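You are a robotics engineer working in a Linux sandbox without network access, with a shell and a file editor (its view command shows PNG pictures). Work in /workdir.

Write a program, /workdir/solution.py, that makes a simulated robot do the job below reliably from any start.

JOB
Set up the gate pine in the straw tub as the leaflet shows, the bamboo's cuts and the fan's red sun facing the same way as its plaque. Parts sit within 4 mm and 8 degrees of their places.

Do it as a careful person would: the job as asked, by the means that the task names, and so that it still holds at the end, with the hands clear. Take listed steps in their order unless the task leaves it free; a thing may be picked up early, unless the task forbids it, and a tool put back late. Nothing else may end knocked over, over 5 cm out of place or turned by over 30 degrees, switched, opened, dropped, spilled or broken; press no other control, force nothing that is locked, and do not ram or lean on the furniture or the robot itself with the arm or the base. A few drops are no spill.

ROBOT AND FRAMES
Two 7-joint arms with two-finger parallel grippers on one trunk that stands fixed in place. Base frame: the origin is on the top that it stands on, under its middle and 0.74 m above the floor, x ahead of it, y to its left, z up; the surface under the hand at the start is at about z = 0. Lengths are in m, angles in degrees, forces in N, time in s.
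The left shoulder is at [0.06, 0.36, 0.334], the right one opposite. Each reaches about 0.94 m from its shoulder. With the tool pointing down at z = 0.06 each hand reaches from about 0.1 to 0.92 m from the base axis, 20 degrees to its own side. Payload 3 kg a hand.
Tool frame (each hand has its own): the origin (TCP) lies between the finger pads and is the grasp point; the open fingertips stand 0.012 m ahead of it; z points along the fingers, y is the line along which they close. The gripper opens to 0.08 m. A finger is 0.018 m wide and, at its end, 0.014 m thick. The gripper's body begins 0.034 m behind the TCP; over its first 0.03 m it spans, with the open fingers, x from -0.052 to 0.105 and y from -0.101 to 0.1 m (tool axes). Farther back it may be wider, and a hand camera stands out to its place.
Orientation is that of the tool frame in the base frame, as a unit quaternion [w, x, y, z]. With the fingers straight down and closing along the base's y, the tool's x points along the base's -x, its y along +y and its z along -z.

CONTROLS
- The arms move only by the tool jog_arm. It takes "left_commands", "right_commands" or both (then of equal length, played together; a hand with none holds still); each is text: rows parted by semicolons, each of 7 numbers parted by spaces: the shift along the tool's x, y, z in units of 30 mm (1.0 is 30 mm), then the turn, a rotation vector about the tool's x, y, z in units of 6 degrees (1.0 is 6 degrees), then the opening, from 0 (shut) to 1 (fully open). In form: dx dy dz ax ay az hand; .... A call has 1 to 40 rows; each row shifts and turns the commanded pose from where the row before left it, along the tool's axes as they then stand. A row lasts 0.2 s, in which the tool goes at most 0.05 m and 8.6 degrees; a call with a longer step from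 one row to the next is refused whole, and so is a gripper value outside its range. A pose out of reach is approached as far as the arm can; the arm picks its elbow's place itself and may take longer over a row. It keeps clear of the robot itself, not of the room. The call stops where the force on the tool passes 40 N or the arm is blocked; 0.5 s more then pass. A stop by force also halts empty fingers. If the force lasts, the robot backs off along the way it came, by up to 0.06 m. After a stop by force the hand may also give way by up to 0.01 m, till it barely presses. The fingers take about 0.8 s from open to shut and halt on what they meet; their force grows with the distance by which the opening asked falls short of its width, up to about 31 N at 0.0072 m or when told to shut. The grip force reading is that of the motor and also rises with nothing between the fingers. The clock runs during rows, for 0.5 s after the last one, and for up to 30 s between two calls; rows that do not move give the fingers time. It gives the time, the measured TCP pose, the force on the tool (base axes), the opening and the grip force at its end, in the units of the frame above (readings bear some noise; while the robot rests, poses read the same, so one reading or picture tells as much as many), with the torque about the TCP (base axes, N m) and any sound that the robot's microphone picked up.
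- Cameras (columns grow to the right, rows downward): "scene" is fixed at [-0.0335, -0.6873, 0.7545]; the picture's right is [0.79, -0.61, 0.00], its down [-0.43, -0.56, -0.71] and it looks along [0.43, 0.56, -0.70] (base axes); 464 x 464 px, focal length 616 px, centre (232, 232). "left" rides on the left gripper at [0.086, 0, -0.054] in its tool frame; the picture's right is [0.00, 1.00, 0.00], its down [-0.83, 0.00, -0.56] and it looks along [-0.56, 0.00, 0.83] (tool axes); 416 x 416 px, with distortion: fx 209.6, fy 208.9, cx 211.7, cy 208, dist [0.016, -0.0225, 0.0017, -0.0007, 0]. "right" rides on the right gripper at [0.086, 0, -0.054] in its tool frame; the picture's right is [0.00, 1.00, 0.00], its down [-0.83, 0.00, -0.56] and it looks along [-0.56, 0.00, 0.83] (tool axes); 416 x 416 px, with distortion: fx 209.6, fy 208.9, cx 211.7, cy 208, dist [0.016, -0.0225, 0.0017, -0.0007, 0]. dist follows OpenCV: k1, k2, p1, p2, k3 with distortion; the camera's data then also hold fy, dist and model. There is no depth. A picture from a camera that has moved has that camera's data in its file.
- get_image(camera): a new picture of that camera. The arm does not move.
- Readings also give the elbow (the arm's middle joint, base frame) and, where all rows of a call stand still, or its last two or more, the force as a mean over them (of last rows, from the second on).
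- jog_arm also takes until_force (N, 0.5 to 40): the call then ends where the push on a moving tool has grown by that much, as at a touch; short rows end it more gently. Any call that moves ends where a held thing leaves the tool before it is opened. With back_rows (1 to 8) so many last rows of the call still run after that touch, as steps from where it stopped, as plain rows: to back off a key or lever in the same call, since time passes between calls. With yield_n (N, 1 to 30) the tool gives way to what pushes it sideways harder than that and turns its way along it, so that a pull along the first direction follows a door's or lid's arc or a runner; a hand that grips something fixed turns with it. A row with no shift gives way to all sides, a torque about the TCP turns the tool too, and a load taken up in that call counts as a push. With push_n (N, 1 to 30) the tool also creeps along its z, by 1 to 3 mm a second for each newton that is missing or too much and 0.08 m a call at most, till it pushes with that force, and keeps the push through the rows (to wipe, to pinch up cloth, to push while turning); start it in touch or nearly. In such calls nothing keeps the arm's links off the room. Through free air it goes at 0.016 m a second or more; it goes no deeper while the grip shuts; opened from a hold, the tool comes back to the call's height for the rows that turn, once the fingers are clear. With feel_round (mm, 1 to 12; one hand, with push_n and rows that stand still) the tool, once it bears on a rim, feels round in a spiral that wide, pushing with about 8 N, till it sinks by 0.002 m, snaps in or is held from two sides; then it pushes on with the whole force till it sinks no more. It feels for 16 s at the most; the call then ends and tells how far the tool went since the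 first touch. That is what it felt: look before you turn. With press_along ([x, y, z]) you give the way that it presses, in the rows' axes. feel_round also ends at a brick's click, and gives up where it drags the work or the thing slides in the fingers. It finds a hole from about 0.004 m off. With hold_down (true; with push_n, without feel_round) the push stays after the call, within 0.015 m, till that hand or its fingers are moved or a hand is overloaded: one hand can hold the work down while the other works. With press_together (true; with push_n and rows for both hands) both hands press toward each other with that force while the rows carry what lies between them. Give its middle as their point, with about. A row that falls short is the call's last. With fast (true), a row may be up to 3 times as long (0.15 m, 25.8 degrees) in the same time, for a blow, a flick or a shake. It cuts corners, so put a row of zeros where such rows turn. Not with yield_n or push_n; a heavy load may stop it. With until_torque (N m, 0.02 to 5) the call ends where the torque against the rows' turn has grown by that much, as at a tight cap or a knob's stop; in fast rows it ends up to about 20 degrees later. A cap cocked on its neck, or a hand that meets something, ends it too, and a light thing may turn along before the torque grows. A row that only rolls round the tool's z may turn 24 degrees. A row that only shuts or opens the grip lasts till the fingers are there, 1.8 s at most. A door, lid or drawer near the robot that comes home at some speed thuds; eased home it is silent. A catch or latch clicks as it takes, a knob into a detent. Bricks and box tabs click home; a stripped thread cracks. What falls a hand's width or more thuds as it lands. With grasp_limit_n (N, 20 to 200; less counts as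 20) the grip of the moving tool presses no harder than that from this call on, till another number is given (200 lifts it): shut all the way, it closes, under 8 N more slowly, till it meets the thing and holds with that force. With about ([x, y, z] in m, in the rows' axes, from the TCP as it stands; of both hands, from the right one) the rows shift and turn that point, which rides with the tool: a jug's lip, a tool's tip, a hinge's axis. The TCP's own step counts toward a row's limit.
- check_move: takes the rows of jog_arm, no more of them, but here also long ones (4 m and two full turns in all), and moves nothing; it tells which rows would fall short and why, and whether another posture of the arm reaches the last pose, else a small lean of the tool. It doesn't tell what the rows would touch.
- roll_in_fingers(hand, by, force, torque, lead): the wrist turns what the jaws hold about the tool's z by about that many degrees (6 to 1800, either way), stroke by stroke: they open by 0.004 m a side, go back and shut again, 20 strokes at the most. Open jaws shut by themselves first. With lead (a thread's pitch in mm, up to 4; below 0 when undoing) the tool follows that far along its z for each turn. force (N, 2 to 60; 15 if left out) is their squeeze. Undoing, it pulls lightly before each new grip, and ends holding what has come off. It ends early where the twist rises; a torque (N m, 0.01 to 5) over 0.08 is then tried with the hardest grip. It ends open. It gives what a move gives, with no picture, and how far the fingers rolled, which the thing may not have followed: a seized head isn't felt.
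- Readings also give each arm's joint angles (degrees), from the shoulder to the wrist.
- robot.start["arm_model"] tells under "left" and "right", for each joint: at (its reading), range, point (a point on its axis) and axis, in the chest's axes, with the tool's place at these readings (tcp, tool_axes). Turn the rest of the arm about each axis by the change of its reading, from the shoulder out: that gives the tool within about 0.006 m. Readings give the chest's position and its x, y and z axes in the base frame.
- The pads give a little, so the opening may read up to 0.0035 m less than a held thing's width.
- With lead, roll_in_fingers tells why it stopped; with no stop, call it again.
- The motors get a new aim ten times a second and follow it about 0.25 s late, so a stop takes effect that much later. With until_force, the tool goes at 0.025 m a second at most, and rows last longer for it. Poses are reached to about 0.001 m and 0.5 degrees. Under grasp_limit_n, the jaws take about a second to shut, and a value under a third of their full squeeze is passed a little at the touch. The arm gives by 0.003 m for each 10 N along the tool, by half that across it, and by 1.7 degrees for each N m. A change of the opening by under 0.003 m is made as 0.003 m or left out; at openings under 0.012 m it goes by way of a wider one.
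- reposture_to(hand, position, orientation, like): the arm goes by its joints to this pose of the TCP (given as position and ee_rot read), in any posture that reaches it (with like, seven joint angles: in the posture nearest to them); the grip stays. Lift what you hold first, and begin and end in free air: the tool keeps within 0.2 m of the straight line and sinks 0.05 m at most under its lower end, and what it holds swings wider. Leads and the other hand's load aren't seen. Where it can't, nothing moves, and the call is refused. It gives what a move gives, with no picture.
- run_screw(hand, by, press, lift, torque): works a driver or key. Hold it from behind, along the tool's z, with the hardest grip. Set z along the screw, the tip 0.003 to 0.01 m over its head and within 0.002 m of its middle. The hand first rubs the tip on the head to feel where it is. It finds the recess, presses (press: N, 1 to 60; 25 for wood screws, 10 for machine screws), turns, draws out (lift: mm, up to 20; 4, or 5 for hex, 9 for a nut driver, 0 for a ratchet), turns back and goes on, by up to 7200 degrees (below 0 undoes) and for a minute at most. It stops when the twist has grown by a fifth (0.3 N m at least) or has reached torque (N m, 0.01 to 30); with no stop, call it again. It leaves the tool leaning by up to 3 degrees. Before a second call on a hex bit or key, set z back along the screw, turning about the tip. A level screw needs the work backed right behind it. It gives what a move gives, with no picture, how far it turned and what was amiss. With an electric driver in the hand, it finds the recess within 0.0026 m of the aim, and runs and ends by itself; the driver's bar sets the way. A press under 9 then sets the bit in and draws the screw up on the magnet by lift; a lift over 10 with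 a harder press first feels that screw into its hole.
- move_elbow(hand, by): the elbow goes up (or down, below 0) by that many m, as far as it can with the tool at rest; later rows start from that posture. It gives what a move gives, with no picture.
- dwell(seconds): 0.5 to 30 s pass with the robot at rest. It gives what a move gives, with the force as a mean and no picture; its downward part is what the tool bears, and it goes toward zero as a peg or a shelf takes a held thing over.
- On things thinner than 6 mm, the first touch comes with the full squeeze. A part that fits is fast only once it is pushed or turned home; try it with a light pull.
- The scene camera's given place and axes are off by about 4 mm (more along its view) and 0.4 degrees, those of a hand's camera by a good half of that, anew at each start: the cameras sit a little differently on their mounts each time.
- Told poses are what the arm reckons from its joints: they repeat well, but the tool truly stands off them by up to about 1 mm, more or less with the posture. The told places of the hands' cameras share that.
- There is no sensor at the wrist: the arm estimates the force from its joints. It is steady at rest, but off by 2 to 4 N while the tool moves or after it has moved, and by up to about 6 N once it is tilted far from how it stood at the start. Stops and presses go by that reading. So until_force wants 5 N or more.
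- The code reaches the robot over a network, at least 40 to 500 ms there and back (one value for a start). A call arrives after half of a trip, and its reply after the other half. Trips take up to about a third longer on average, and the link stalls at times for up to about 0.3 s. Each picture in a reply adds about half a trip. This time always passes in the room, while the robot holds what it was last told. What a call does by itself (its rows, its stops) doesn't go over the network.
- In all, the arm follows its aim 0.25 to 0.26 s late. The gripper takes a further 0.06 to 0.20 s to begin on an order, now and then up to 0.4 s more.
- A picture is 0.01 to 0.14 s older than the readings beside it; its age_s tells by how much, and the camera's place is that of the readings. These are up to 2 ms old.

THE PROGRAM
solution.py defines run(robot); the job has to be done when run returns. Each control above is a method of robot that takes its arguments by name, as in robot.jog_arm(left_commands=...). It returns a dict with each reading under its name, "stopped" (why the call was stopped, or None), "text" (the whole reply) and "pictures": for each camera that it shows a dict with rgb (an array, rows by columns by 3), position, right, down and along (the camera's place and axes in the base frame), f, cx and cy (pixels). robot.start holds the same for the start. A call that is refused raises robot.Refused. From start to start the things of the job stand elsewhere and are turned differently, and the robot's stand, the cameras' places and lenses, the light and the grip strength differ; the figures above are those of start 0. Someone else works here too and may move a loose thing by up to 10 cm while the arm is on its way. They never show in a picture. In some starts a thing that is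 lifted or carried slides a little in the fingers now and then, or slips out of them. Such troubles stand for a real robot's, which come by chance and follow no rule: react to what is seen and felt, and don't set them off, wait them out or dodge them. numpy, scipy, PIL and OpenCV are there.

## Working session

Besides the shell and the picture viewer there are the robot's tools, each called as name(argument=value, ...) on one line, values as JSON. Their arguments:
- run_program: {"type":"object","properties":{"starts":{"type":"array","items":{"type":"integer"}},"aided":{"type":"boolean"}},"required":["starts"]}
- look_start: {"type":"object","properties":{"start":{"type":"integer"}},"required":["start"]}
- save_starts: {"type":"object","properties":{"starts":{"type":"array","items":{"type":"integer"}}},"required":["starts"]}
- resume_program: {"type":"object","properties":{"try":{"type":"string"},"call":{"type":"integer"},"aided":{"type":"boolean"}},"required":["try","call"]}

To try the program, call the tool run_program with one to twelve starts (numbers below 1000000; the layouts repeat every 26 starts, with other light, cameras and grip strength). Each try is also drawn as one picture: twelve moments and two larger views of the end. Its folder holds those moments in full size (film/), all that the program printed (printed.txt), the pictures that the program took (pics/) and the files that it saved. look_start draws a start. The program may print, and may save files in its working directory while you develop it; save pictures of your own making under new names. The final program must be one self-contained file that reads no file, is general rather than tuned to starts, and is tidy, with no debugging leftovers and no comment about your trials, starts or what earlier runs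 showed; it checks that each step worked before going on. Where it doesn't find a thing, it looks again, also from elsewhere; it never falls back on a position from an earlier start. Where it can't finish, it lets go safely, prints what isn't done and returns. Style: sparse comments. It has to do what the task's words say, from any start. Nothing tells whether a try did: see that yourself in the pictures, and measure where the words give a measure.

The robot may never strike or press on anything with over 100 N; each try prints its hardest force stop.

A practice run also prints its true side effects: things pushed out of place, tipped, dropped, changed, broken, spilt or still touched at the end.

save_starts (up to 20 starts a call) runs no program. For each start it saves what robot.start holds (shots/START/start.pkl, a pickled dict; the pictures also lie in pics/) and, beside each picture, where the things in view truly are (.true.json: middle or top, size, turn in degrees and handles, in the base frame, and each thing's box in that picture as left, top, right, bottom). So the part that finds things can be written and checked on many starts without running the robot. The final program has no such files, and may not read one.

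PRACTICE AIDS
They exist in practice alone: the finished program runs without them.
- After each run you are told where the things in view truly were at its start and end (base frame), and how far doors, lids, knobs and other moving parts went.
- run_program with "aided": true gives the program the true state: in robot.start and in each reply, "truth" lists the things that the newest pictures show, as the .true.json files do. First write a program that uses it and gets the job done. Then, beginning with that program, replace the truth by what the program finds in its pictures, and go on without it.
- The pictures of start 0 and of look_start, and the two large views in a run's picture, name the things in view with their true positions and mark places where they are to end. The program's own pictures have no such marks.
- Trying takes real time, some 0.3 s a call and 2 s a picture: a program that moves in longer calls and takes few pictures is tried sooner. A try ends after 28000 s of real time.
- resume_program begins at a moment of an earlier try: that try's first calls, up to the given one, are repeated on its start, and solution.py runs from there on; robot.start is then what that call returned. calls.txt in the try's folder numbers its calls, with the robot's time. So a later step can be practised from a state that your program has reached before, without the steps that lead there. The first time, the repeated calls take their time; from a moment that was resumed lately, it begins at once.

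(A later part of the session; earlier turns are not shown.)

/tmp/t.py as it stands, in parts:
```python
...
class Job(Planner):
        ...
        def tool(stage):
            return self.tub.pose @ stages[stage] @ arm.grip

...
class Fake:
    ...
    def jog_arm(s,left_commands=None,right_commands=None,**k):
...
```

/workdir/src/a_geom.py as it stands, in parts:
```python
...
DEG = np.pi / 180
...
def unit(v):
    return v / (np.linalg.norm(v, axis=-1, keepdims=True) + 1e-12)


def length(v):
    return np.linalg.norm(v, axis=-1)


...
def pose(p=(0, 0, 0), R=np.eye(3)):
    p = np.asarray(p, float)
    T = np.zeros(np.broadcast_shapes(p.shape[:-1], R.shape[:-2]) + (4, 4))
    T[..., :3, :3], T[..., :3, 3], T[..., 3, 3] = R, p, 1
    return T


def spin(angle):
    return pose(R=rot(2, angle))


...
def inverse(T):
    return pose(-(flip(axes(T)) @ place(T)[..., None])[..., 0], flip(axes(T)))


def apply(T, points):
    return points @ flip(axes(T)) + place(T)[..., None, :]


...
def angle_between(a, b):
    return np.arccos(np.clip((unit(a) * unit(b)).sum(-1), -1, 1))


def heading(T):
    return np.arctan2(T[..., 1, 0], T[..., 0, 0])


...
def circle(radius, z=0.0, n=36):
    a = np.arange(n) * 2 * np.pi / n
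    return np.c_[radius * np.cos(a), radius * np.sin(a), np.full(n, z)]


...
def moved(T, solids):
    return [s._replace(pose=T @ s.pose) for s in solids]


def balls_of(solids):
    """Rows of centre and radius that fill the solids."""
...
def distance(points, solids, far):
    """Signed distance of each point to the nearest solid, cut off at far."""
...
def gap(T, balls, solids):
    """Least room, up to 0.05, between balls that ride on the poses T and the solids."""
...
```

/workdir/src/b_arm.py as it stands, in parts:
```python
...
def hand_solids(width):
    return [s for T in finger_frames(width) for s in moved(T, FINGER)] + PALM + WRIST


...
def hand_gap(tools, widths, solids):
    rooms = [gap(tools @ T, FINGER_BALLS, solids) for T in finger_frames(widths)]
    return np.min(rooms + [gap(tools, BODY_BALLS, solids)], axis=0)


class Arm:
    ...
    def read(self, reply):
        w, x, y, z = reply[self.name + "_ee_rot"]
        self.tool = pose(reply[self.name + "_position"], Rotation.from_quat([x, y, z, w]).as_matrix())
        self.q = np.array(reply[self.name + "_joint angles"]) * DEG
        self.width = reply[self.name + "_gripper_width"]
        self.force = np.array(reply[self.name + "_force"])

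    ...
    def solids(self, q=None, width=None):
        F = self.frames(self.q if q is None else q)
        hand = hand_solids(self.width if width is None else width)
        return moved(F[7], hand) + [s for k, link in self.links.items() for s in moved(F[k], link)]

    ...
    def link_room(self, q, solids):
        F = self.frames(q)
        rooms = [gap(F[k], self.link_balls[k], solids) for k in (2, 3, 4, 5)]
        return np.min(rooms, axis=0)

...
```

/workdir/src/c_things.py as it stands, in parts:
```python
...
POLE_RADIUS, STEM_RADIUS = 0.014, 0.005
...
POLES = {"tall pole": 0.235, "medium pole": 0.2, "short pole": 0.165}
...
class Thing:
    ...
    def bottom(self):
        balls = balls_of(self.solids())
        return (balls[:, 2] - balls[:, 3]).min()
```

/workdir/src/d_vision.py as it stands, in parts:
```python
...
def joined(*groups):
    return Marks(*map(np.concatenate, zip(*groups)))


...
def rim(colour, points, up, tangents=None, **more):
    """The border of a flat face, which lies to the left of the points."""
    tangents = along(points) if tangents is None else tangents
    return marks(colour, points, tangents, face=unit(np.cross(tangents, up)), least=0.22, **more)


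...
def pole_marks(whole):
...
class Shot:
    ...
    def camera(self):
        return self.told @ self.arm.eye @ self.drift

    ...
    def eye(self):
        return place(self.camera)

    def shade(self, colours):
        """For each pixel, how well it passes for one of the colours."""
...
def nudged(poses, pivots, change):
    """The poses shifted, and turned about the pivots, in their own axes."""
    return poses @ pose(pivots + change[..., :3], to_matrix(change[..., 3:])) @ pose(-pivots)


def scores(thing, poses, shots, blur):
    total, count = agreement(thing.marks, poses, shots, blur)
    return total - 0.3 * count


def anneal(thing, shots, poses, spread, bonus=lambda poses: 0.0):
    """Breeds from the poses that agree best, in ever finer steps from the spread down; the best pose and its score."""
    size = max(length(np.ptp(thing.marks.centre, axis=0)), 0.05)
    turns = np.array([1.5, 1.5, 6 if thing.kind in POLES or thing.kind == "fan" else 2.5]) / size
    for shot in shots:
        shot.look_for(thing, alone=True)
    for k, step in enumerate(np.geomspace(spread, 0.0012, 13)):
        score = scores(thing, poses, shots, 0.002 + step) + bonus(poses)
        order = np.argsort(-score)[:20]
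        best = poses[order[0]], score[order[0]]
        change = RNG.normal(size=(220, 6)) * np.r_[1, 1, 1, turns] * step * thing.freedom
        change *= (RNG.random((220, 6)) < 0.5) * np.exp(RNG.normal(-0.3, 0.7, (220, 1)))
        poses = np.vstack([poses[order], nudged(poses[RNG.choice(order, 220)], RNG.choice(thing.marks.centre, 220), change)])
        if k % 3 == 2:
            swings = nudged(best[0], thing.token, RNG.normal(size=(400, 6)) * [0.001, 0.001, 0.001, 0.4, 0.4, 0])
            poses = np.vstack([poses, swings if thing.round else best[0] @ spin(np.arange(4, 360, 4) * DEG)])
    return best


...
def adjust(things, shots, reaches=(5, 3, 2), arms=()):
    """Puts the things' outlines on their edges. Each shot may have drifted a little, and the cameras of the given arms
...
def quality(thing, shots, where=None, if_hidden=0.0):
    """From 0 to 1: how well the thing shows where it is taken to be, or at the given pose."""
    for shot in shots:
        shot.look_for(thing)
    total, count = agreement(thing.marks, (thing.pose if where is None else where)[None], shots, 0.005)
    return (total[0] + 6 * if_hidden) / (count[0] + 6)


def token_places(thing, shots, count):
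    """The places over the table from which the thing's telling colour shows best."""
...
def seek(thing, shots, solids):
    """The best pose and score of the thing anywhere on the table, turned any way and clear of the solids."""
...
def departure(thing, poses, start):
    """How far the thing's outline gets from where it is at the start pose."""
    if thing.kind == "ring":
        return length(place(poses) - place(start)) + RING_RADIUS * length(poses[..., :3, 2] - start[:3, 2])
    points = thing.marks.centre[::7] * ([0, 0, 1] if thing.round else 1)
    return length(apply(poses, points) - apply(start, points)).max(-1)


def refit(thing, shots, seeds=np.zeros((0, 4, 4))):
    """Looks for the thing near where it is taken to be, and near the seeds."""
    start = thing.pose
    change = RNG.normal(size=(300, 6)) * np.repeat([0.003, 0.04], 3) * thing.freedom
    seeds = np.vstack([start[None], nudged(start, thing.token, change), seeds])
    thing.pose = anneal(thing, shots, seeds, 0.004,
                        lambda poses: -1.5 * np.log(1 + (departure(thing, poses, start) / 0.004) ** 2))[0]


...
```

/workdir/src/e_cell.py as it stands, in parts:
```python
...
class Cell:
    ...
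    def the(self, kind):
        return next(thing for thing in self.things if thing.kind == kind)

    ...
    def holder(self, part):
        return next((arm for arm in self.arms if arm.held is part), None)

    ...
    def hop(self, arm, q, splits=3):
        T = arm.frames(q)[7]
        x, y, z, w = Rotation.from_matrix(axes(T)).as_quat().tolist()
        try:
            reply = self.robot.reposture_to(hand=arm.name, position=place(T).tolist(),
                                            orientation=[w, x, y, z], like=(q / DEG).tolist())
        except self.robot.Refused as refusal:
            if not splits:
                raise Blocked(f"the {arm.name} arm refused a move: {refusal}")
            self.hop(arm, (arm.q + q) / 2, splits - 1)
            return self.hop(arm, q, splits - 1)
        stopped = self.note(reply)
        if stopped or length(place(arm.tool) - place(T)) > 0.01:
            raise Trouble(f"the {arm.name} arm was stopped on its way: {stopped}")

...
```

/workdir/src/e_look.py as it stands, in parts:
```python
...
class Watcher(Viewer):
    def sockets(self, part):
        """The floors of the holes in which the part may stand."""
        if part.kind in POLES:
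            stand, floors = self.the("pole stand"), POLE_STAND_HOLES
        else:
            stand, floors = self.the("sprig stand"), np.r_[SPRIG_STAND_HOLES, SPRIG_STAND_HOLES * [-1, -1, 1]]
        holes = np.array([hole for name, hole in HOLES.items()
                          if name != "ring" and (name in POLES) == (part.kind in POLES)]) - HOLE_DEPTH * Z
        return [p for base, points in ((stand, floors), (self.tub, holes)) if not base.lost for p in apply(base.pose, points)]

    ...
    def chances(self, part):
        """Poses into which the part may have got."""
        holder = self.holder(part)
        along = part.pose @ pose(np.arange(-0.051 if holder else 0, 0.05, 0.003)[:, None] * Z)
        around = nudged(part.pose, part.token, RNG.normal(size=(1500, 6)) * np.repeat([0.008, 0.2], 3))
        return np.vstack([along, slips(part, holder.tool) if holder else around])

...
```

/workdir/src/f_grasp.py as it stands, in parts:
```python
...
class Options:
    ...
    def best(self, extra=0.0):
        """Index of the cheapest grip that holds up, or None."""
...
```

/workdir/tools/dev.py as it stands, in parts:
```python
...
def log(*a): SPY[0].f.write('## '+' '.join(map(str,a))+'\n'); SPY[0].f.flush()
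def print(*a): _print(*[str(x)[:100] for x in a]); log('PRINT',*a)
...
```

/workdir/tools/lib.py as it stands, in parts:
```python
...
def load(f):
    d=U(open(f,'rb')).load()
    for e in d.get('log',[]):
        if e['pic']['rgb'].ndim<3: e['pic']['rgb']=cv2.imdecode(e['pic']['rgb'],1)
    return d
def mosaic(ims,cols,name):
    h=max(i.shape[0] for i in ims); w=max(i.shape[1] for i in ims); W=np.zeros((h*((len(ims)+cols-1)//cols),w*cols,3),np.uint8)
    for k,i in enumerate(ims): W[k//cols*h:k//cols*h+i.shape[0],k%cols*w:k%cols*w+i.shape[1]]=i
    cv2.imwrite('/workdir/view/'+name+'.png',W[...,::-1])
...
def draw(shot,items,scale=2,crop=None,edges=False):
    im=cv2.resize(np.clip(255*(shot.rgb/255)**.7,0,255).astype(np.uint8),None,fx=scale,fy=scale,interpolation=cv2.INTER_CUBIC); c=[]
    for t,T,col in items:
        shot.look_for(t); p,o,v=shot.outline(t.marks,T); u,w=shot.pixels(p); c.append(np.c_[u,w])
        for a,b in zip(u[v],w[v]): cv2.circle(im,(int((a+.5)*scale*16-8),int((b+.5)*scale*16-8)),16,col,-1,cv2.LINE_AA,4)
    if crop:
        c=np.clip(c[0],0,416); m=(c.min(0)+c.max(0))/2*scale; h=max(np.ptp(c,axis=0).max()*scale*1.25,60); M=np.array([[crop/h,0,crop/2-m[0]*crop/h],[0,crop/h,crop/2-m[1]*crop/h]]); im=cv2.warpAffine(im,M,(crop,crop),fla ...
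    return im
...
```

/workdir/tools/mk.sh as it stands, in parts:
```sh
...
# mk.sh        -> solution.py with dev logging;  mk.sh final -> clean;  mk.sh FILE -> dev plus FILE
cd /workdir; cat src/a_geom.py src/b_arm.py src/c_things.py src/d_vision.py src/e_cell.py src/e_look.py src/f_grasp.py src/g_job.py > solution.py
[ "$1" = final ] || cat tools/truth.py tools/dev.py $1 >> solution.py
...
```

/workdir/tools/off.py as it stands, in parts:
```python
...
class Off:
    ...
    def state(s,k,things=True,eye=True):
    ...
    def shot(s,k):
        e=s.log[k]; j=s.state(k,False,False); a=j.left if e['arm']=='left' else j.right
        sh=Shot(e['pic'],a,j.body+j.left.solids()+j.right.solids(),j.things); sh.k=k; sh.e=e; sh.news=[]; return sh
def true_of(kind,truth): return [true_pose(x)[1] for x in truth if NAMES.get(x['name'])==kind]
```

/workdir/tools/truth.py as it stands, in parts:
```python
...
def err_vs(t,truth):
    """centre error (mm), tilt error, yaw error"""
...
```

```bash
cd /workdir; awk '/===== ring/&&!a{a=1} /===== pine/&&a==1{a=2} a==1' runs/021_start111/spy.txt | grep -E "^##" | cut -c4-130 | awk 'NR<22||NR>48' | head -50; grep -B14 -A6 "MOVED leaflet" runs/021_start111/spy.txt | cut -c1-170 | sed "s/'like': \[[^]]*\]//; s/reposture_to//" | head -40
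```

```text
===== ring ring t=519
fit ring [60, 61] ok q [0.91, 0.89] sd [0.41, 0.4, 0.45] 0.0 e[-0.5, 1.5, -0.7] t0.6 y0.0 tub 
plan_pick ring ring None total inf cpu 2
PRINT no grip for the ring
fit ring [62, 63] ok q [0.9, 0.9] sd [0.41, 0.4, 0.44] 0.0 e[-0.7, 1.0, -0.7] t0.5 y0.0 tub 
plan_pick ring ring None total inf cpu 2
PRINT no grip for the ring
fit ring [64, 65] ok q [0.91, 0.9] sd [0.4, 0.4, 0.44] 0.0 e[-0.6, 1.1, -0.9] t0.6 y0.0 tub 
plan_pick ring ring None total inf cpu 2
PRINT no grip for the ring
fit ring [66, 67] ok q [0.91, 0.9] sd [0.41, 0.4, 0.44] 0.0 e[-0.6, 1.2, -1.1] t0.2 y0.0 tub 
plan_pick ring ring None total inf cpu 2
PRINT no grip for the ring
fit ring [68, 69] ok q [0.91, 0.9] sd [0.4, 0.4, 0.44] 0.0 e[-0.4, 1.4, -0.6] t0.7 y0.0 tub 
plan_pick ring ring None total inf cpu 2
PRINT no grip for the ring
fit ring [70, 71] ok q [0.91, 0.89] sd [0.4, 0.4, 0.44] 0.0 e[-0.6, 1.1, -0.7] t0.2 y0.0 tub 
plan_pick ring ring None total inf cpu 2
PRINT no grip for the ring
fit ring [72, 73] ok q [0.91, 0.9] sd [0.41, 0.4, 0.44] 0.0 e[-0.4, 1.3, -0.6] t0.5 y0.0 tub 
plan_pick ring ring None total inf cpu 2
misfit ring 0.99 [ 2.3  3.2 -0.5] -0.1
nudge
plan_nudge ('right', np.float64(2.0)) [ 3.2 -2.3 -0.5]
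fit ring [101, 102] ok q [0.79, 0.74] sd [0.43, 0.45, 0.36] 0.0 e[-1.3, 0.6, -0.7] t1.8 y0.0 tub e[-1.5, 0.4, -0.5] t0.0 y-0.1
misfit ring 0.37 [-1.2 -0.8  0.3] -0.2
plan_pick pine left pine left price 3.7 at [-2.0, 0.0, 120.0] lean 67 w54 total 7.3 cpu 8
plan_pick pine right pine right price 3.0 at [-3.0, -1.0, 61.0] lean 90 w10 total 4.7 cpu 5
plan_pick pine right pine right price 3.8 at [-2.0, 0.0, 120.0] lean 67 w54 total 7.4 cpu 8
plan_pick pine left pine left price 1.4 at [-3.0, -1.0, 61.0] lean 90 w10 total 3.0 cpu 5
571  {'hand': 'left', } t=1307.4 p=[0.3866, 0.1832, 0.1887] q=[-31, 28, 31, 132, 45, 96, 26] w=0.0087 F=[-2.4, -0.7, -2.
572 get_image {'camera': 'left'} shot 119
573  {'hand': 'right', } t=1311.4 p=[0.4822, 0.0788, 0.5027] q=[-8, -15, 55, 117, -38, 42, -11] w=0.0801 F=[0.4, -0.1,
574  {'hand': 'right', } t=1314.7 p=[0.2896, 0.1762, 0.2413] q=[-40, -20, 112, 131, -70, 30, 11] w=0.0801 F=[3.1, 2.6
575 jog_arm {'right_commands': '2 rows'} t=1315.8 p=[0.305, 0.1804, 0.2308] q=[-45, -24, 114, 129, -69, 26, 10] w=0.0801 F=[0.7, -0.4, 0.3]  
576 get_image {'camera': 'right'} shot 120
577 jog_arm {'right_commands': '2 rows'} t=1317.7 p=[0.2895, 0.1767, 0.2432] q=[-40, -20, 111, 131, -69, 30, 10] w=0.0801 F=[1.8, -0.6, -0.1]  
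578  {'hand': 'right', } t=1320.3 p=[0.3333, 0.1775, 0.3043] q=[-40, -25, 103, 119, 1, 44, 66] w=0.0801 F=[1.4, 1.2, -
579 get_image {'camera': 'right'} shot 121
## fit pine [120, 121, 119] ok q [0.62, 0.56, 0.57] sd [0.43, 0.4, 0.59] 0.0 e[-0.7, -0.1, 1.7] t0.9 y0.0 tub e[-1.0, -0.6, -0.5] t0.0 y-0.3
## gauge 4.2
580 jog_arm {'left_commands': '8 rows', 'until_force': 10} t=1323.5 p=[0.38, 0.1584, 0.1591] q=[-23, 38, 31, 123, 33, 99, 28] w=0.0087 F=[-1.5, 1.2, -2.7]  
581 get_image {'camera': 'right'} shot 122
582 jog_arm {'left_commands': '14 rows', 'until_force': 8} t=1327.8 p=[0.3799, 0.1598, 0.1015] q=[-20, 46, 28, 119, 31, 94, 26] w=0.0087 F=[-1.7, -0.2, -1.0]  stopped in 
## MOVED leaflet [0.658, 0.097, 0.133] -91.0 -> [0.665, 0.096, 0.133] -93.0 0
583 get_image {'camera': 'left'} shot 123
584 get_image {'camera': 'right'} shot 124
## slippage 0.0 e[-0.9, 0.2, 1.5] t-1.0 y0.0
585 jog_arm {'left_commands': '2 rows'} t=1330.3 p=[0.3799, 0.1598, 0.1015] q=[-20, 46, 28, 119, 31, 94, 26] w=0.0188 F=[-1.2, -0.3, -2.4]  
586 jog_arm {'left_commands': '12 rows'} t=1333.5 p=[0.4095, 0.178, 0.1265] q=[-22, 45, 28, 115, 30, 100, 28] w=0.0188 F=[-1.5, 1.1, -4.1]  
587 jog_arm {'left_commands': '7 rows'} t=1335.6 p=[0.4101, 0.2678, 0.1716] q=[-28, 37, 25, 116, 25, 110, 25] w=0.0188 F=[-1.5, -0.5, -3.0]  
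588  {'hand': 'left', } t=1339.2 p=[0.3032, 0.3598, 0.6039] q=[0, -55, 0, 125, 0, 100, 0] w=0.0188 F=[-0.7, 3.2, -1.5]  
589 jog_arm {'left_commands': '2 rows'} t=1341.0 p=[0.3033, 0.36, 0.604] q=[0, -55, 0, 125, 0, 100, 0] w=0.0798 F=[-1.2, 3.4, -1.7]  
590  {'hand': 'right', } t=1343.4 p=[0.4316, -0.0891, 0.4989] q=[-18, -39, 50, 122, 0, 72, 33] w=0.0801 F=[1.3, -1.0, -2
591  {'hand': 'right', } t=1345.8 p=[0.3029, -0.3599, 0.6036] q=[0, -55, 0, 125, 0, 100, 0] w=0.0801 F=[2.7, 1.4, -1.5]  
592  {'hand': 'left', } t=1348.3 p=[0.4175, 0.2191, 0.1842] q=[-21, -3, 24, 150, 57, 64, -44] w=0.0798 F=[-0.5, 1.4, -1
593 jog_arm {'left_commands': '-0.0030 0.0031 0.3269 -0.0012 0.0183 0.0357 1.0000'} t=1349.5 p=[0.4159, 0.2118, 0.1776] q=[-20, -2, 25, 150, 58, 63, -45] w=0.0798 F=[-0.2
## MOVED leaflet [0.665, 0.096, 0.133] -93.0 -> [0.679, 0.1, 0.133] -97.0 0
594 get_image {'camera': 'left'} shot 125
595 jog_arm {'left_commands': '0.0055 -0.0118 -0.3335 -0.0041 0.0080 0.0068 1.0000'} t=1351.0 p=[0.4182, 0.2189, 0.1849] q=[-21, -3, 24, 150, 57, 65, -44] w=0.0798 F=[-0.
596  {'hand': 'left', } t=1354.3 p=[0.4084, 0.1689, 0.2063] q=[-24, 5, 40, 135, 26, 76, -143] w=0.0798 F=[-0.5, 2.1, -3
597 get_image {'camera': 'left'} shot 126
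## fit pine [125, 126] ok q [0.56, 0.41] sd [0.78, 0.74, 0.68] 0.0 e[-2.0, -2.3, 1.6] t2.5 y0.0 tub e[-1.6, -1.6, -0.5] t0.0 y-0.0
## misfit pine 0.23 [-1.8  2.2  2.2] -0.2
```

```bash
cd /workdir; cat > /tmp/t20.py <<'E'
exec(open('/workdir/tools/off.py').read())
o=Off('021_start111'); j=o.state(123); L=j.left; st=j.the('leaflet'); print(err_vs(st,o.log[120]['truth']), hand_gap(L.tool[None],np.array([.0187]),st.solids()), L.link_room(L.q[None],st.solids()))
for i,s in enumerate(hand_solids(.0187)):
    b=balls_of(moved(L.tool,[s])); d=distance(b[:,:3],st.solids(),.2)-b[:,3]; print(i,s.form,'%.1f'%(d.min()*1000),end='; ')
o=Off('021_start108'); S=[o.shot(k) for k in(4,5,6,140,141,142)]; j=o.state(142); p=j.the('berry'); T=true_of('berry',o.log[141]['truth'])[0]
print([round(quality(p,[s],T),2) for s in S],[round(quality(p,[s]),2) for s in S],scores(p,np.array([T,p.pose]),S[3:5],.003),scores(p,np.array([T,p.pose]),S[:3],.003))
mosaic([draw(s,[(p,T,(0,255,255)),(p,p.pose,(255,0,255))],3,400) for s in S],3,'a')
E
python3 /tmp/t20.py
```

```text
(array([-0.41483959,  0.56304344, -0.49999803]), 0, np.float64(-0.5372787622796141)) [-0.02131157] [0.02233879]
0 box 199.0; 1 rod 183.3; 2 box 184.1; 3 rod 158.1; 4 box 77.8; 5 box 111.8; 6 rod 176.0; 7 rod 139.6; 8 rod -21.3; 9 rod 51.0; [np.float64(0.02), np.float64(0.05), np.float64(0.0), np.float64(0.07), np.float64(0.02), np.float64(0.03)] [np.float64(0.57), np.float64(0.58), np.float64(0.14), np.float64(0.6), np.float64(0.45), np.float64(0.48)] [-26.18999376  25.17957687] [-27.74033065  36.8470871 ]
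```

View /workdir/view/a.png

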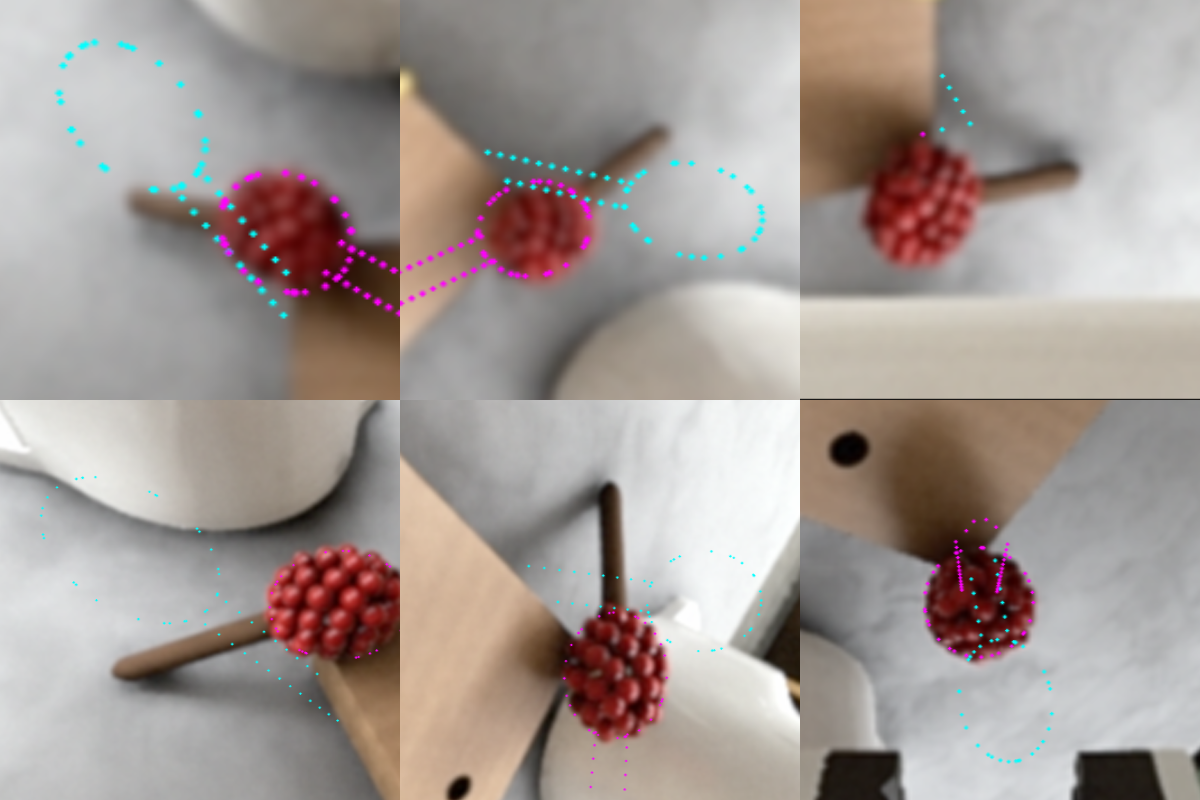

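```bash
cd /workdir; cat > /tmp/t21.py <<'E'
exec(open('/workdir/tools/off.py').read())
o=Off('021_start108'); S=[o.shot(k) for k in(4,5,6,7,140,141)]; j=o.state(142); p=j.the('berry'); P0=p.pose
p.pose=nudged(P0,p.token,np.array([0,0,0,np.pi,0,0])); refit(p,S[4:],j.chances(p)); adjust([p],S[4:]); T=p.pose
print(err_vs(p,o.log[141]['truth']),[round(quality(p,[s],T),2) for s in S],scores(p,np.array([T,P0]),S[4:],.003),scores(p,np.array([T,P0]),S[:4],.003),scores(p,np.array([T,P0]),S[:4],.008),p.bottom())
b=balls_of(p.shape); print(gap(np.array([T,P0]),b,j.the('sprig stand').solids()),apply(T,p.token[None]))
j=o.state(8); p.lost=True; A=[o.shot(k) for k in range(8)]; print(np.round(token_places(p,A,5),3))
for _ in range(4):
    P,sc=seek(p,A,j.the('sprig stand').solids()); print(sc,departure(p,P,T))
mosaic([draw(s,[(p,T,(0,255,255))],1) for s in S[:2]+S[4:]]+[np.repeat((s.shade('bark')*255).astype(np.uint8)[...,None],3,2) for s in S[:2]+S[4:]],4,'a')
E
python3 /tmp/t21.py
```

```text
(array([-0.42420655,  1.57148045, -0.4385389 ]), np.float64(0.12508082566426992), 0) [np.float64(0.6), np.float64(0.71), np.float64(0.0), np.float64(0.42), np.float64(0.86), np.float64(0.7)] [55.67168121 24.01274872] [55.3883667  52.61207123] [64.85794067 64.51393433] -0.0007400731051681762
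[-1.40640590e-03  3.39962244e-05] [[ 0.20527357 -0.3638285   0.0625842 ]]
[[ 0.217 -0.367  0.066]
 [ 0.189 -0.388  0.03 ]
 [ 0.595 -0.129  0.054]
 [ 0.231 -0.346  0.114]
 [ 0.602 -0.031  0.066]]
93.88201293945313 0.0020484432918572667
79.33991013875121 0.19390059792248424
93.90091552734376 0.002602645575873074
91.47647705078126 0.0018990825337228262
```

```bash
cd /workdir; python3 - <<'E'
p='src/d_vision.py'; s=open(p).read()
s=s.replace("""    thing.pose = anneal(thing, shots, seeds, 0.004,
                        lambda poses: -1.5 * np.log(1 + (departure(thing, poses, start) / 0.004) ** 2))[0]
""","""    best = anneal(thing, shots, seeds, 0.004, lambda poses: -1.5 * np.log(1 + (departure(thing, poses, start) / 0.004) ** 2))[0]
    thing.pose = best @ spin(-heading(inverse(start) @ best)) if thing.round else best
""")
s=s.replace("""            poses = np.vstack([poses, swings if thing.round else best[0] @ spin(np.arange(4, 360, 4) * DEG)])
""","""            slides = best[0] @ pose(np.arange(-0.15, 0.15 * (not thing.loose), 0.005)[:, None] * X)
            poses = np.vstack([poses, slides, swings if thing.round else best[0] @ spin(np.arange(4, 360, 4) * DEG)])
""").replace("np.arange(-0.15, 0.15 * (not thing.loose), 0.005)[:, None] * X","np.linspace(-0.15, 0.15, 0 if thing.loose else 60)[:, None] * X")
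open(p,'w').write(s)
E
cat > tools/fits.py <<'E'
# exec it: iterate over logged fits
exec(open('/workdir/tools/off.py').read())
import re
def fits(runs,want):
    for r in runs:
        o=Off(r)
        for l in open(o.dir+'/spy.txt'):
            m=re.match(r'## fit (.*) \[([\d, ]+)\] (ok|NO)',l)
            if m and want(m[1],l):
                ks=eval('['+m[2]+']'); k=max(ks); S=[o.shot(i) for i in ks]; j=o.state(k); tr=o.log[k]['now'] or []
                c=[t for t in j.things if t.kind==m[1]]; p=c[0]
                if len(c)>1:
                    h=[t for t in c if j.holder(t)]; p=h[0] if h else min(c,key=lambda t:min(length(s.eye-apply(t.pose,t.token[None])[0]) for s in S)+sum(angle_between(s.camera[:3,2],apply(t.pose,t.token[None])[0]-s.eye) for s in S))
                yield o,j,p,S,tr,l
RUNS=[d.split('/')[-2] for d in sorted(glob.glob('/workdir/runs/02*/data.pkl'))]
E
cat > /tmp/t22.py <<'E'
exec(open('/workdir/tools/fits.py').read())
def inner(whole,ri):
    outward,slope=circle(1,n=28),CUT_HEIGHT/POLE_RADIUS/2
    cut=ri*outward+(whole-CUT_HEIGHT/2+slope*ri*outward[:,1:2])*Z
    return rim('cream',cut[::-1],unit(np.array([0,-slope,1])),width=.002)
out=[]
for o,j,p,S,tr,l in fits(RUNS[int(sys.argv[1])::2],lambda k,l:'pole' in k and 'tub e' in l and ' ok ' in l):
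    T=true_of(p.kind,tr)
    if not T or T[0][2,2]<.995: continue
    refit(p,S,j.chances(p)); P=p.pose; tub=j.tub.pose; row=[]; W=POLES[p.kind]
    for v in range(8):
        CUT_HEIGHT=.048+{2:.002,3:-.002}.get(v,0); p.marks=pole_marks(W+{4:.001,5:-.001}.get(v,0))
        if v==1: p.marks=joined(p.marks,inner(W,.0103))
        if v==7: POLE_RADIUS=.0144; p.marks=pole_marks(W); POLE_RADIUS=.014
        p.pose,j.tub.pose=P,tub
        for s in S: s.drift=np.eye(4)
        d=adjust([p] if v==6 else [p,j.tub],S)[0]; row.append(err_vs(p,tr)[2])
    CUT_HEIGHT=.048; p.marks=pole_marks(W)
    az=[]
    for s in S: d=apply(inverse(p.pose),s.eye[None])[0]; az.append(int(np.arctan2(d[0],-d[1])/DEG))
    out.append((o.dir[-3:],[s.k for s in S],p.kind[0],bool(j.holder(p)),az,np.round(row,1).tolist()))
pickle.dump(out,open('/tmp/yaw%s.pkl'%sys.argv[1],'wb'))
E
(OMP_NUM_THREADS=1 python3 /tmp/t22.py 0 & OMP_NUM_THREADS=1 python3 /tmp/t22.py 1; wait); python3 - <<'E'
import pickle,numpy as np
o=pickle.load(open('/tmp/yaw0.pkl','rb'))+pickle.load(open('/tmp/yaw1.pkl','rb'))
for h in(True,False):
    a=np.array([r[-1] for r in o if r[3]==h]); print(h,len(a),np.sqrt((a**2).mean(0)).round(2),abs(a).max(0))
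for r in o:
    if abs(r[-1][0])>2.7: print(*r)
E
```

```text
True 33 [2.   1.72 1.15 2.78 2.44 2.03 2.05 2.45] [5.3 6.2 3.3 6.5 7.2 6.1 4.9 8.1]
False 41 [1.47 1.12 0.8  2.34 1.48 1.43 1.55 1.39] [3.8 3.4 2.8 5.1 4.  3.9 4.4 4.3]
104 [39, 40, 38] s True [-111, -172, 11] [-4.3, -3.6, -2.7, -0.5, -4.3, -3.9, -3.8, -4.6]
104 [44, 45] s False [-19, 99] [3.4, 1.8, 1.2, 3.5, 3.3, 3.2, 4.4, 2.9]
104 [49, 50, 48] s True [121, -163, -163] [2.8, 2.7, 1.5, 3.4, 3.0, 2.4, 2.8, 3.2]
106 [21, 22, 20] t True [-60, -135, -164] [-4.8, -0.4, -3.3, -5.9, -4.9, -4.7, -4.3, -3.4]
106 [39, 40, 41, 42, 38] s True [-88, -149, -103, -149, 29] [-5.3, -6.2, -1.1, -6.5, -7.2, -6.1, -4.9, -8.1]
109 [137, 138, 136] s True [-44, -118, 75] [-3.3, -2.5, -1.4, -4.4, -3.1, -3.1, -3.8, -1.9]
111 [174, 175] t False [54, 113] [3.8, 3.4, 2.8, 4.4, 4.0, 3.9, 3.9, 4.3]
```

```bash
cd /workdir; python3 - <<'E'
s=open('/tmp/t22.py').read()
s=s.replace("""    for v in range(8):
        CUT_HEIGHT=.048+{2:.002,3:-.002}.get(v,0); p.marks=pole_marks(W+{4:.001,5:-.001}.get(v,0))
        if v==1: p.marks=joined(p.marks,inner(W,.0103))
        if v==7: POLE_RADIUS=.0144; p.marks=pole_marks(W); POLE_RADIUS=.014
""","""    for CUT_HEIGHT,dw,ri in V:
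        v=0; p.marks=pole_marks(W+dw)
        if ri: p.marks=joined(p.marks,inner(W+dw,ri))
""").replace("out=[]\n","out=[]; V=[(c,d,r) for c in(.05,.051,.052,.0535) for d,r in((0,0),(.001,0),(0,.0103))]\n")
open('/tmp/t22.py','w').write(s)
E
(OMP_NUM_THREADS=1 python3 /tmp/t22.py 0 & OMP_NUM_THREADS=1 python3 /tmp/t22.py 1; wait); python3 - <<'E'
import pickle,numpy as np
o=pickle.load(open('/tmp/yaw0.pkl','rb'))+pickle.load(open('/tmp/yaw1.pkl','rb'))
for h in(True,False):
    a=np.array([r[-1] for r in o if r[3]==h]); print(h,len(a));print(np.sqrt((a**2).mean(0)).round(2).reshape(4,3).tolist(),abs(a).max(0).reshape(4,3).tolist())
E
```

```text
True 33
[[1.15, 1.66, 0.96], [1.06, 1.22, 0.89], [1.18, 1.34, 0.92], [1.56, 1.67, 1.3]] [[3.3, 5.6, 2.8], [3.0, 4.1, 3.1], [3.6, 4.7, 3.1], [4.8, 5.4, 4.1]]
False 41
[[0.8, 0.82, 0.83], [0.87, 0.85, 0.8], [1.13, 1.1, 0.93], [1.71, 1.55, 1.35]] [[2.8, 2.8, 2.4], [2.1, 2.1, 2.2], [2.2, 2.3, 2.7], [3.6, 2.8, 3.3]]
```

```bash
cd /workdir; grep -n "slides = \|spin(-heading" src/d_vision.py | cut -c1-150; grep -n "CUT_HEIGHT =" src/*.py; grep -E "^## (misfit ring|plan_nudge|fit ring|=====)" runs/021_start105/spy.txt | cut -c4-150 | head -40
```

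```text
318:            slides = best[0] @ pose(np.linspace(-0.15, 0.15, 0 if thing.loose else 60)[:, None] * X)
451:    slides = pose(middle + RNG.uniform(-0.11, 0.11, (n, 3)) * [1, 1, 0], rot(2, RNG.normal(0, 0.2, n))) @ pose(-middle)
470:    thing.pose = best @ spin(-heading(inverse(start) @ best)) if thing.round else best
src/a_geom.py:122:CUT_HEIGHT = 0.048
===== tall pole tall pole t=129
===== short pole short pole t=241
===== medium pole medium pole t=405
===== ring ring t=497
fit ring [57, 58] ok q [0.9, 0.91] sd [0.42, 0.42, 0.45] 0.0 e[0.3, 1.1, -0.6] t0.3 y0.0 tub 
fit ring [62, 63, 61] ok q [0.9, 0.88, 0.85] sd [0.32, 0.32, 0.34] 0.0 e[1.1, -0.7, 0.5] t-0.4 y0.0 tub 
fit ring [68, 69, 67] ok q [0.9, 0.9, 0.6] sd [0.39, 0.38, 0.29] 0.0 e[1.1, -0.4, 0.5] t-0.1 y0.0 tub e[0.8, -0.3, -0.5] t0.0 y0.2
fit ring [73, 74] ok q [0.78, 0.74] sd [0.47, 0.47, 0.36] 0.0 e[0.3, 2.0, -0.7] t0.7 y0.0 tub e[-0.3, 1.8, -0.5] t0.0 y0.3
misfit ring 1.14 [-4.2  1.7  0.3] -0.1
plan_nudge ('left', np.float64(1.6)) [ 4.6 -0.   0.3]
fit ring [76, 77] ok q [0.74, 0.57] sd [0.46, 0.44, 0.64] 0.0 e[2.6, 1.6, 0.6] t10.1 y0.0 !!! tub e[-0.3, 1.3, -0.5] t0.0 y0.4
misfit ring 0.92 [-0.7  0.2  1.6] -0.2
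plan_nudge ('left', np.float64(1.6)) [0.8 0.1 1.6]
fit ring [79, 80] ok q [0.73, 0.68] sd [0.46, 0.44, 0.3] 0.0 e[-0.8, 1.8, -1.0] t1.4 y0.0 tub e[-0.8, 1.1, -0.5] t0.0 y0.4
misfit ring 0.78 [ 2.7 -1.6 -0. ] -6.8
plan_nudge ('left', np.float64(5.1)) [-3.1  0.5 -0. ]
fit ring [82, 83] ok q [0.71, 0.77] sd [0.46, 0.47, 0.43] 0.0 e[-0.3, 2.3, -0.7] t1.7 y0.0 tub e[-0.5, 1.6, -0.5] t0.0 y0.4
misfit ring 0.79 [-2.7  1.7  0.3] -15.9
plan_nudge ('left', np.float64(1.6)) [ 3.1 -0.5  0.3]
fit ring [85, 86] ok q [0.73, 0.7] sd [0.49, 0.45, 0.44] 0.0 e[0.7, 1.7, -0.1] t1.6 y0.0 tub e[-0.3, 1.4, -0.5] t0.0 y0.5
misfit ring 0.79 [ 2.9 -1.3  0.9] -16.1
===== pine right pine t=793
===== pine left pine t=991
===== fan fan t=1080
===== cabbage cabbage t=1188
===== berry berry t=1348
===== tall pole tall pole t=1432
===== medium pole medium pole t=1447
===== short pole short pole t=1462
===== ring ring t=1492
fit ring [153, 154] ok q [0.68, 0.61] sd [0.48, 0.49, 0.5] 0.0 e[-0.1, 2.6, -1.8] t2.4 y0.0 tub e[-0.3, 1.4, -0.5] t0.0 y0.4
misfit ring 1.02 [ 3.3 -2.4 -0.8] -16.0
plan_nudge None [-3.9  1.  -0.8]
fit ring [155, 156] ok q [0.65, 0.65] sd [0.48, 0.47, 0.51] 0.0 e[1.2, 0.4, -1.8] t1.1 y0.0 tub e[0.8, -1.0, -0.5] t0.0 y0.3
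misfit ring 0.99 [ 3.  -2.6 -0.8] -16.0
plan_nudge None [-3.8  1.2 -0.8]
fit ring [157, 158] ok q [0.66, 0.51] sd [0.49, 0.49, 0.7] 0.0 e[1.2, -0.1, -2.3] t3.8 y0.0 tub e[1.1, -1.1, -0.5] t0.0 y0.6
misfit ring 1.03 [ 3.5 -2.2 -1.3] -16.3
plan_nudge None [-4.1  0.7 -1.3]
fit ring [159, 160] ok q [0.64, 0.52] sd [0.48, 0.49, 0.69] 0.0 e[1.4, 0.0, -2.5] t3.2 y0.0 tub e[1.2, -0.5, -0.5] t0.0 y0.5
```

```bash
cd /workdir; grep -hE "^## (misfit ring|plan_nudge)" runs/020*/spy.txt runs/021_start1{06,08,09,10,11}/spy.txt | cut -c4-90; grep -A12 "^## plan_nudge" runs/021_start105/spy.txt | head -30 | sed "s/'like': \[[^]]*\]//; s/reposture_to//; s/q=\[[^]]*\]//" | cut -c1-170
```

```text
misfit ring 0.97 [ 3.7  1.1 -0.5] 0.2
plan_nudge ('left', np.float64(2.3)) [ 2.  -3.4 -0.5]
misfit ring 0.15 [-0.3  0.2  0.6] 0.4
misfit ring 0.88 [-3.2  1.5  0.5] -0.1
plan_nudge ('left', np.float64(2.5)) [-0.9 -3.4  0.5]
misfit ring 0.45 [1.8 0.  0.4] -0.2
misfit ring 0.44 [ 1.5 -0.9 -0.4] -0.2
misfit ring 0.91 [-2.6  2.6  0.2] -0.1
plan_nudge ('right', np.float64(2.0)) [ 3.  -2.1  0.2]
misfit ring 0.87 [ 1.7 -3.  -2.2] 8.2
plan_nudge ('right', np.float64(5.6)) [-2.1  2.7 -2.2]
misfit ring 1.21 [ 3.4  3.5 -0.5] 8.1
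plan_nudge ('left', np.float64(6.2)) [-2.8 -4.  -0.5]
misfit ring 0.78 [ 1.7 -2.6 -0.4] 8.1
plan_nudge ('right', np.float64(5.4)) [-2.1  2.3 -0.4]
misfit ring 1.27 [ 3.4  3.7 -0.9] 8.2
plan_nudge ('left', np.float64(6.1)) [-2.8 -4.2 -0.9]
misfit ring 0.45 [ 0.4 -1.7  0.5] 5.7
misfit ring 1.05 [4.2 0.2 0.6] -0.0
plan_nudge ('left', np.float64(1.8)) [-0.7 -4.1  0.6]
misfit ring 0.64 [-2.5 -0.5  0.8] 0.2
plan_nudge ('right', np.float64(1.9)) [0.1 2.6 0.8]
misfit ring 0.84 [3.  1.5 0.2] 9.9
plan_nudge ('right', np.float64(2.0)) [ 0.9 -3.3  0.2]
misfit ring 0.87 [-2.4 -2.6  0.2] 9.8
plan_nudge ('right', np.float64(2.5)) [-2.   2.8  0.2]
misfit ring 0.17 [ 0.6  0.2 -0.4] 9.9
misfit ring 1.03 [ 4.   0.7 -0.3] -13.1
plan_nudge ('right', np.float64(3.8)) [-4.  -0.9 -0.3]
misfit ring 1.48 [-0.9 -5.9 -2.3] -13.2
plan_nudge ('right', np.float64(2.7)) [ 0.6  5.9 -2.3]
misfit ring 0.75 [-1.4  2.7  0.5] -13.1
plan_nudge ('right', np.float64(2.1)) [ 1.5 -2.6  0.5]
misfit ring 0.69 [-0.3 -2.7  0.6] -13.3
plan_nudge ('right', np.float64(2.1)) [0.2 2.7 0.6]
misfit ring 0.72 [-0.3  2.9  0.3] -13.1
misfit ring 0.91 [-1.1  3.5  0.5] -12.8
plan_nudge ('left', np.float64(1.9)) [ 1.2 -3.4  0.5]
misfit ring 0.61 [ 0.1 -2.4 -0.1] -13.1
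misfit ring 1.03 [-3.9  1.4 -0.3] 3.0
plan_nudge ('left', np.float64(1.7)) [ 1.5  3.8 -0.3]
misfit ring 0.23 [ 0.9 -0.1  0.4] 3.1
misfit ring 0.26 [ 0.7 -0.8  0.1] 2.9
misfit ring 0.99 [ 2.3  3.2 -0.5] -0.1
plan_nudge ('right', np.float64(2.0)) [ 3.2 -2.3 -0.5]
misfit ring 0.37 [-1.2 -0.8  0.3] -0.2
misfit ring 0.17 [-0.6 -0.3 -0.1] -0.4
## plan_nudge ('left', np.float64(1.6)) [ 4.6 -0.   0.3]
312 jog_arm {'left_commands': '2 rows'} t=636.4 p=[0.3143, 0.0132, 0.1518]  w=0.0 F=[0.6, 0.2, 0.5]  
313  {'hand': 'left', } t=638.6 p=[0.4281, 0.1859, 0.407]  w=0.0 F=[0.0, 0.0, -1.0]  
314  {'hand': 'left', } t=641.0 p=[0.3037, 0.3606, 0.6033]  w=0.0 F=[0.9, -1.5, 1.9]  
315  {'hand': 'left', } t=645.7 p=[0.35, 0.1, 0.1404]  w=0.0 F=[1.0, 0.0, -0.3]  
316 get_image {'camera': 'left'} shot 75
317 jog_arm {'left_commands': '12 rows', 'until_force': 10} t=649.4 p=[0.3228, 0.1001, 0.0978]  w=0.0 F=[0.1, -0.7, -0.5]  
318 jog_arm {'left_commands': '10 rows', 'until_force': 10} t=652.1 p=[0.314, 0.0998, 0.0968]  w=0.0 F=[2.9, 1.0, 3.1]  
319 jog_arm {'left_commands': '13 rows'} t=655.5 p=[0.3496, 0.1005, 0.1393]  w=0.0 F=[0.7, 0.8, -1.4]  
320  {'hand': 'left', } t=660.2 p=[0.3036, 0.3603, 0.6033]  w=0.0 F=[0.0, -2.0, 0.0]  
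321 jog_arm {'left_commands': '2 rows'} t=662.0 p=[0.3037, 0.3601, 0.6033]  w=0.08 F=[0.2, -1.8, -0.2]  
322  {'hand': 'left', } t=664.7 p=[0.3265, 0.1549, 0.1814]  w=0.08 F=[1.2, 0.2, 0.6]  
323 jog_arm {'left_commands': '-0.2073 0.0431 0.2524 -0.0096 -0.0153 -0.0340 1.0000'} t=665.6 p=[0.3266, 0.1538, 0.1716]  w=0.08 F=[1.6, -1.9, 0.2]  
--
## plan_nudge ('left', np.float64(1.6)) [0.8 0.1 1.6]
329 jog_arm {'left_commands': '2 rows'} t=676.0 p=[0.362, 0.0784, 0.1503]  w=0.0 F=[-0.5, 0.1, -0.5]  
330  {'hand': 'left', } t=679.4 p=[0.3037, 0.3602, 0.6037]  w=0.0 F=[1.0, -0.3, 1.1]  
331  {'hand': 'left', } t=684.2 p=[0.3459, 0.0998, 0.1406]  w=0.0 F=[1.3, 0.5, -0.5]  
332 get_image {'camera': 'left'} shot 78
333 jog_arm {'left_commands': '12 rows', 'until_force': 10} t=687.9 p=[0.3201, 0.0995, 0.0974]  w=0.0 F=[-0.1, -0.1, -1.0]  
334 jog_arm {'left_commands': '7 rows', 'until_force': 10} t=690.0 p=[0.3128, 0.0991, 0.097]  w=0.0 F=[1.4, 0.6, -0.8]  
335 jog_arm {'left_commands': '13 rows'} t=693.3 p=[0.3461, 0.0997, 0.1399]  w=0.0 F=[0.7, 0.3, -1.3]  
336  {'hand': 'left', } t=698.1 p=[0.3039, 0.3601, 0.6029]  w=0.0 F=[2.4, -1.0, 0.5]  
337 jog_arm {'left_commands': '2 rows'} t=700.0 p=[0.3039, 0.3601, 0.603]  w=0.08 F=[2.4, -1.0, 0.6]  
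338  {'hand': 'left', } t=703.1 p=[0.3365, 0.1973, 0.128]  w=0.08 F=[-0.8, -0.7, -0.4]  
339 jog_arm {'left_commands': '0.0151 -0.0007 0.3181 0.0096 -0.0616 -0.0237 1.0000'} t=704.0 p=[0.3313, 0.1905, 0.1255]  w=0.08 F=[1.3, 0.1, 1.3]  
340 get_image {'camera': 'left'} shot 79
--
## plan_nudge ('left', np.float64(5.1)) [-3.1  0.5 -0. ]
345 jog_arm {'left_commands': '2 rows'} t=714.8 p=[0.3582, 0.078, 0.1515]  w=0.0 F=[0.0, 1.5, -0.9]  
```

```bash
cd /workdir; sed -n '351,355p' runs/021_start109/calls.txt | cut -c1-200; cat > solution.py <<'E'
import numpy as np
from scipy.spatial.transform import Rotation
def run(robot):
    r=robot.start; w,x,y,z=r['right_ee_rot']; R=Rotation.from_quat([x,y,z,w]).as_matrix(); print(r['right_position'],r['time_s'])
    r=robot.jog_arm(right_commands='0 0 0 0 0 0 0;0 0 0 0 0 0 0',push_n=6,feel_round=4,press_along=(-R[2]).tolist())
    print(r['text'][:1500])
E
```

```text
351 731.3 s jog_arm
352 731.4 s get_image
353 733.8 s jog_arm
354 736.0 s jog_arm
355 737.1 s jog_arm
```

resume_program(try="021_start109", call=353)

```text
start 109: the program ran to its end; ended at 740 s after 1 calls; force stops 0; side effects: pine short is still touched; picture: runs/022_start109/film.png
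truly, at the start (base frame, m): straw tub middle [0.339, 0.07, 0.038], turned -178.0 degrees; tall bamboo pole middle [0.39, 0.288, 0.125], turned -54.0 degrees; medium bamboo pole middle [0.391, 0.233, 0.108], turned -129.0 degrees; short bamboo pole middle [0.39, 0.343, 0.09], turned -69.0 degrees; straw rope ring middle [0.102, 0.172, 0.007], turned -175.0 degrees; pine sprig middle [0.073, -0.15, 0.019], turned -1.0 degrees; pine sprig middle [0.392, -0.276, 0.019], turned 19.0 degrees; berry sprig middle [0.391, -0.118, 0.018], turned 41.0 degrees; ornamental cabbage middle [0.158, -0.09, 0.014], turned -23.0 degrees; gold fan middle [0.31, -0.27, 0.069], turned -115.0 degrees; pole stand middle [0.39, 0.288, 0.02], turned -89.0 degrees; leaflet middle [0.573, -0.001, 0.133], turned -89.0 degrees; clay flower pot middle [0.61, 0.58, 0.07], turned -90.0 degrees; twine ball middle [0.61, -0.46, 0.035], turned -90.0 degrees
truly, at the end (base frame, m): straw tub middle [0.339, 0.07, 0.038], turned -178.0 degrees; tall bamboo pole middle [0.341, 0.044, 0.147], turned -178.0 degrees; medium bamboo pole middle [0.356, 0.078, 0.13], turned -180.0 degrees; short bamboo pole middle [0.323, 0.077, 0.113], turned -176.0 degrees; straw rope ring middle [0.102, 0.172, 0.007], turned -175.0 degrees; pine sprig middle [0.073, -0.15, 0.019], turned -1.0 degrees; pine sprig middle [0.392, -0.276, 0.019], turned 19.0 degrees; berry sprig middle [0.391, -0.118, 0.018], turned 41.0 degrees; pole stand middle [0.39, 0.288, 0.02], turned -89.0 degrees; leaflet middle [0.573, -0.001, 0.133], turned -89.0 degrees; sprig stand middle [0.27, -0.2, 0.021], turned -90.0 degrees
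[0.3177, 0.0786, 0.1682] 733.8
time_s: 740.3
left_position: [0.3606, 0.0274, 0.2867]
left_ee_rot: [-0.24, 0.919, -0.086, -0.3]
left_force: [3.5, 0.7, -0.1]
left_mean force: [3.59, 0.74, -0.19]
left_ft_torque: [0.06, 0.28, 0.5]
left_gripper_width: 0.08
left_grasp_force: 0.0
left_joint angles: [-5.6, 26.0, 59.6, 105.5, -10.9, 106.0, -128.9]
left_elbow: [0.2419, 0.306, 0.5999]
right_position: [0.318, 0.0782, 0.1268]
right_ee_rot: [0.062, 0.836, -0.107, 0.534]
right_force: [2.9, -1.8, -2.5]
right_mean force: [4.12, -1.29, -1.62]
right_ft_torque: [0.18, -0.06, -0.16]
right_gripper_width: 0.0269
right_grasp_force: 29.0
right_joint angles: [59.4, 24.6, 18.7, 130.0, -81.7, 74.6, -26.9]
right_elbow: [0.1401, -0.172, 0.589]
right joints allow a turn about the tool's z of: [140.0, -180.0]
the right tool went since the first touch: [0.0005, -0.0002, -0.0405]
chest position: [0.0001, 0.0002, 0.3339]
chest axes: [[1.0, 0.0, 0.0], [0.0, 1.0, 0.0], [0.0, 0.0, 1.0]]
stopped in row 2 (right hand): it sank and bears again, or is held from two sides; the commanded pose is now the measured one
```

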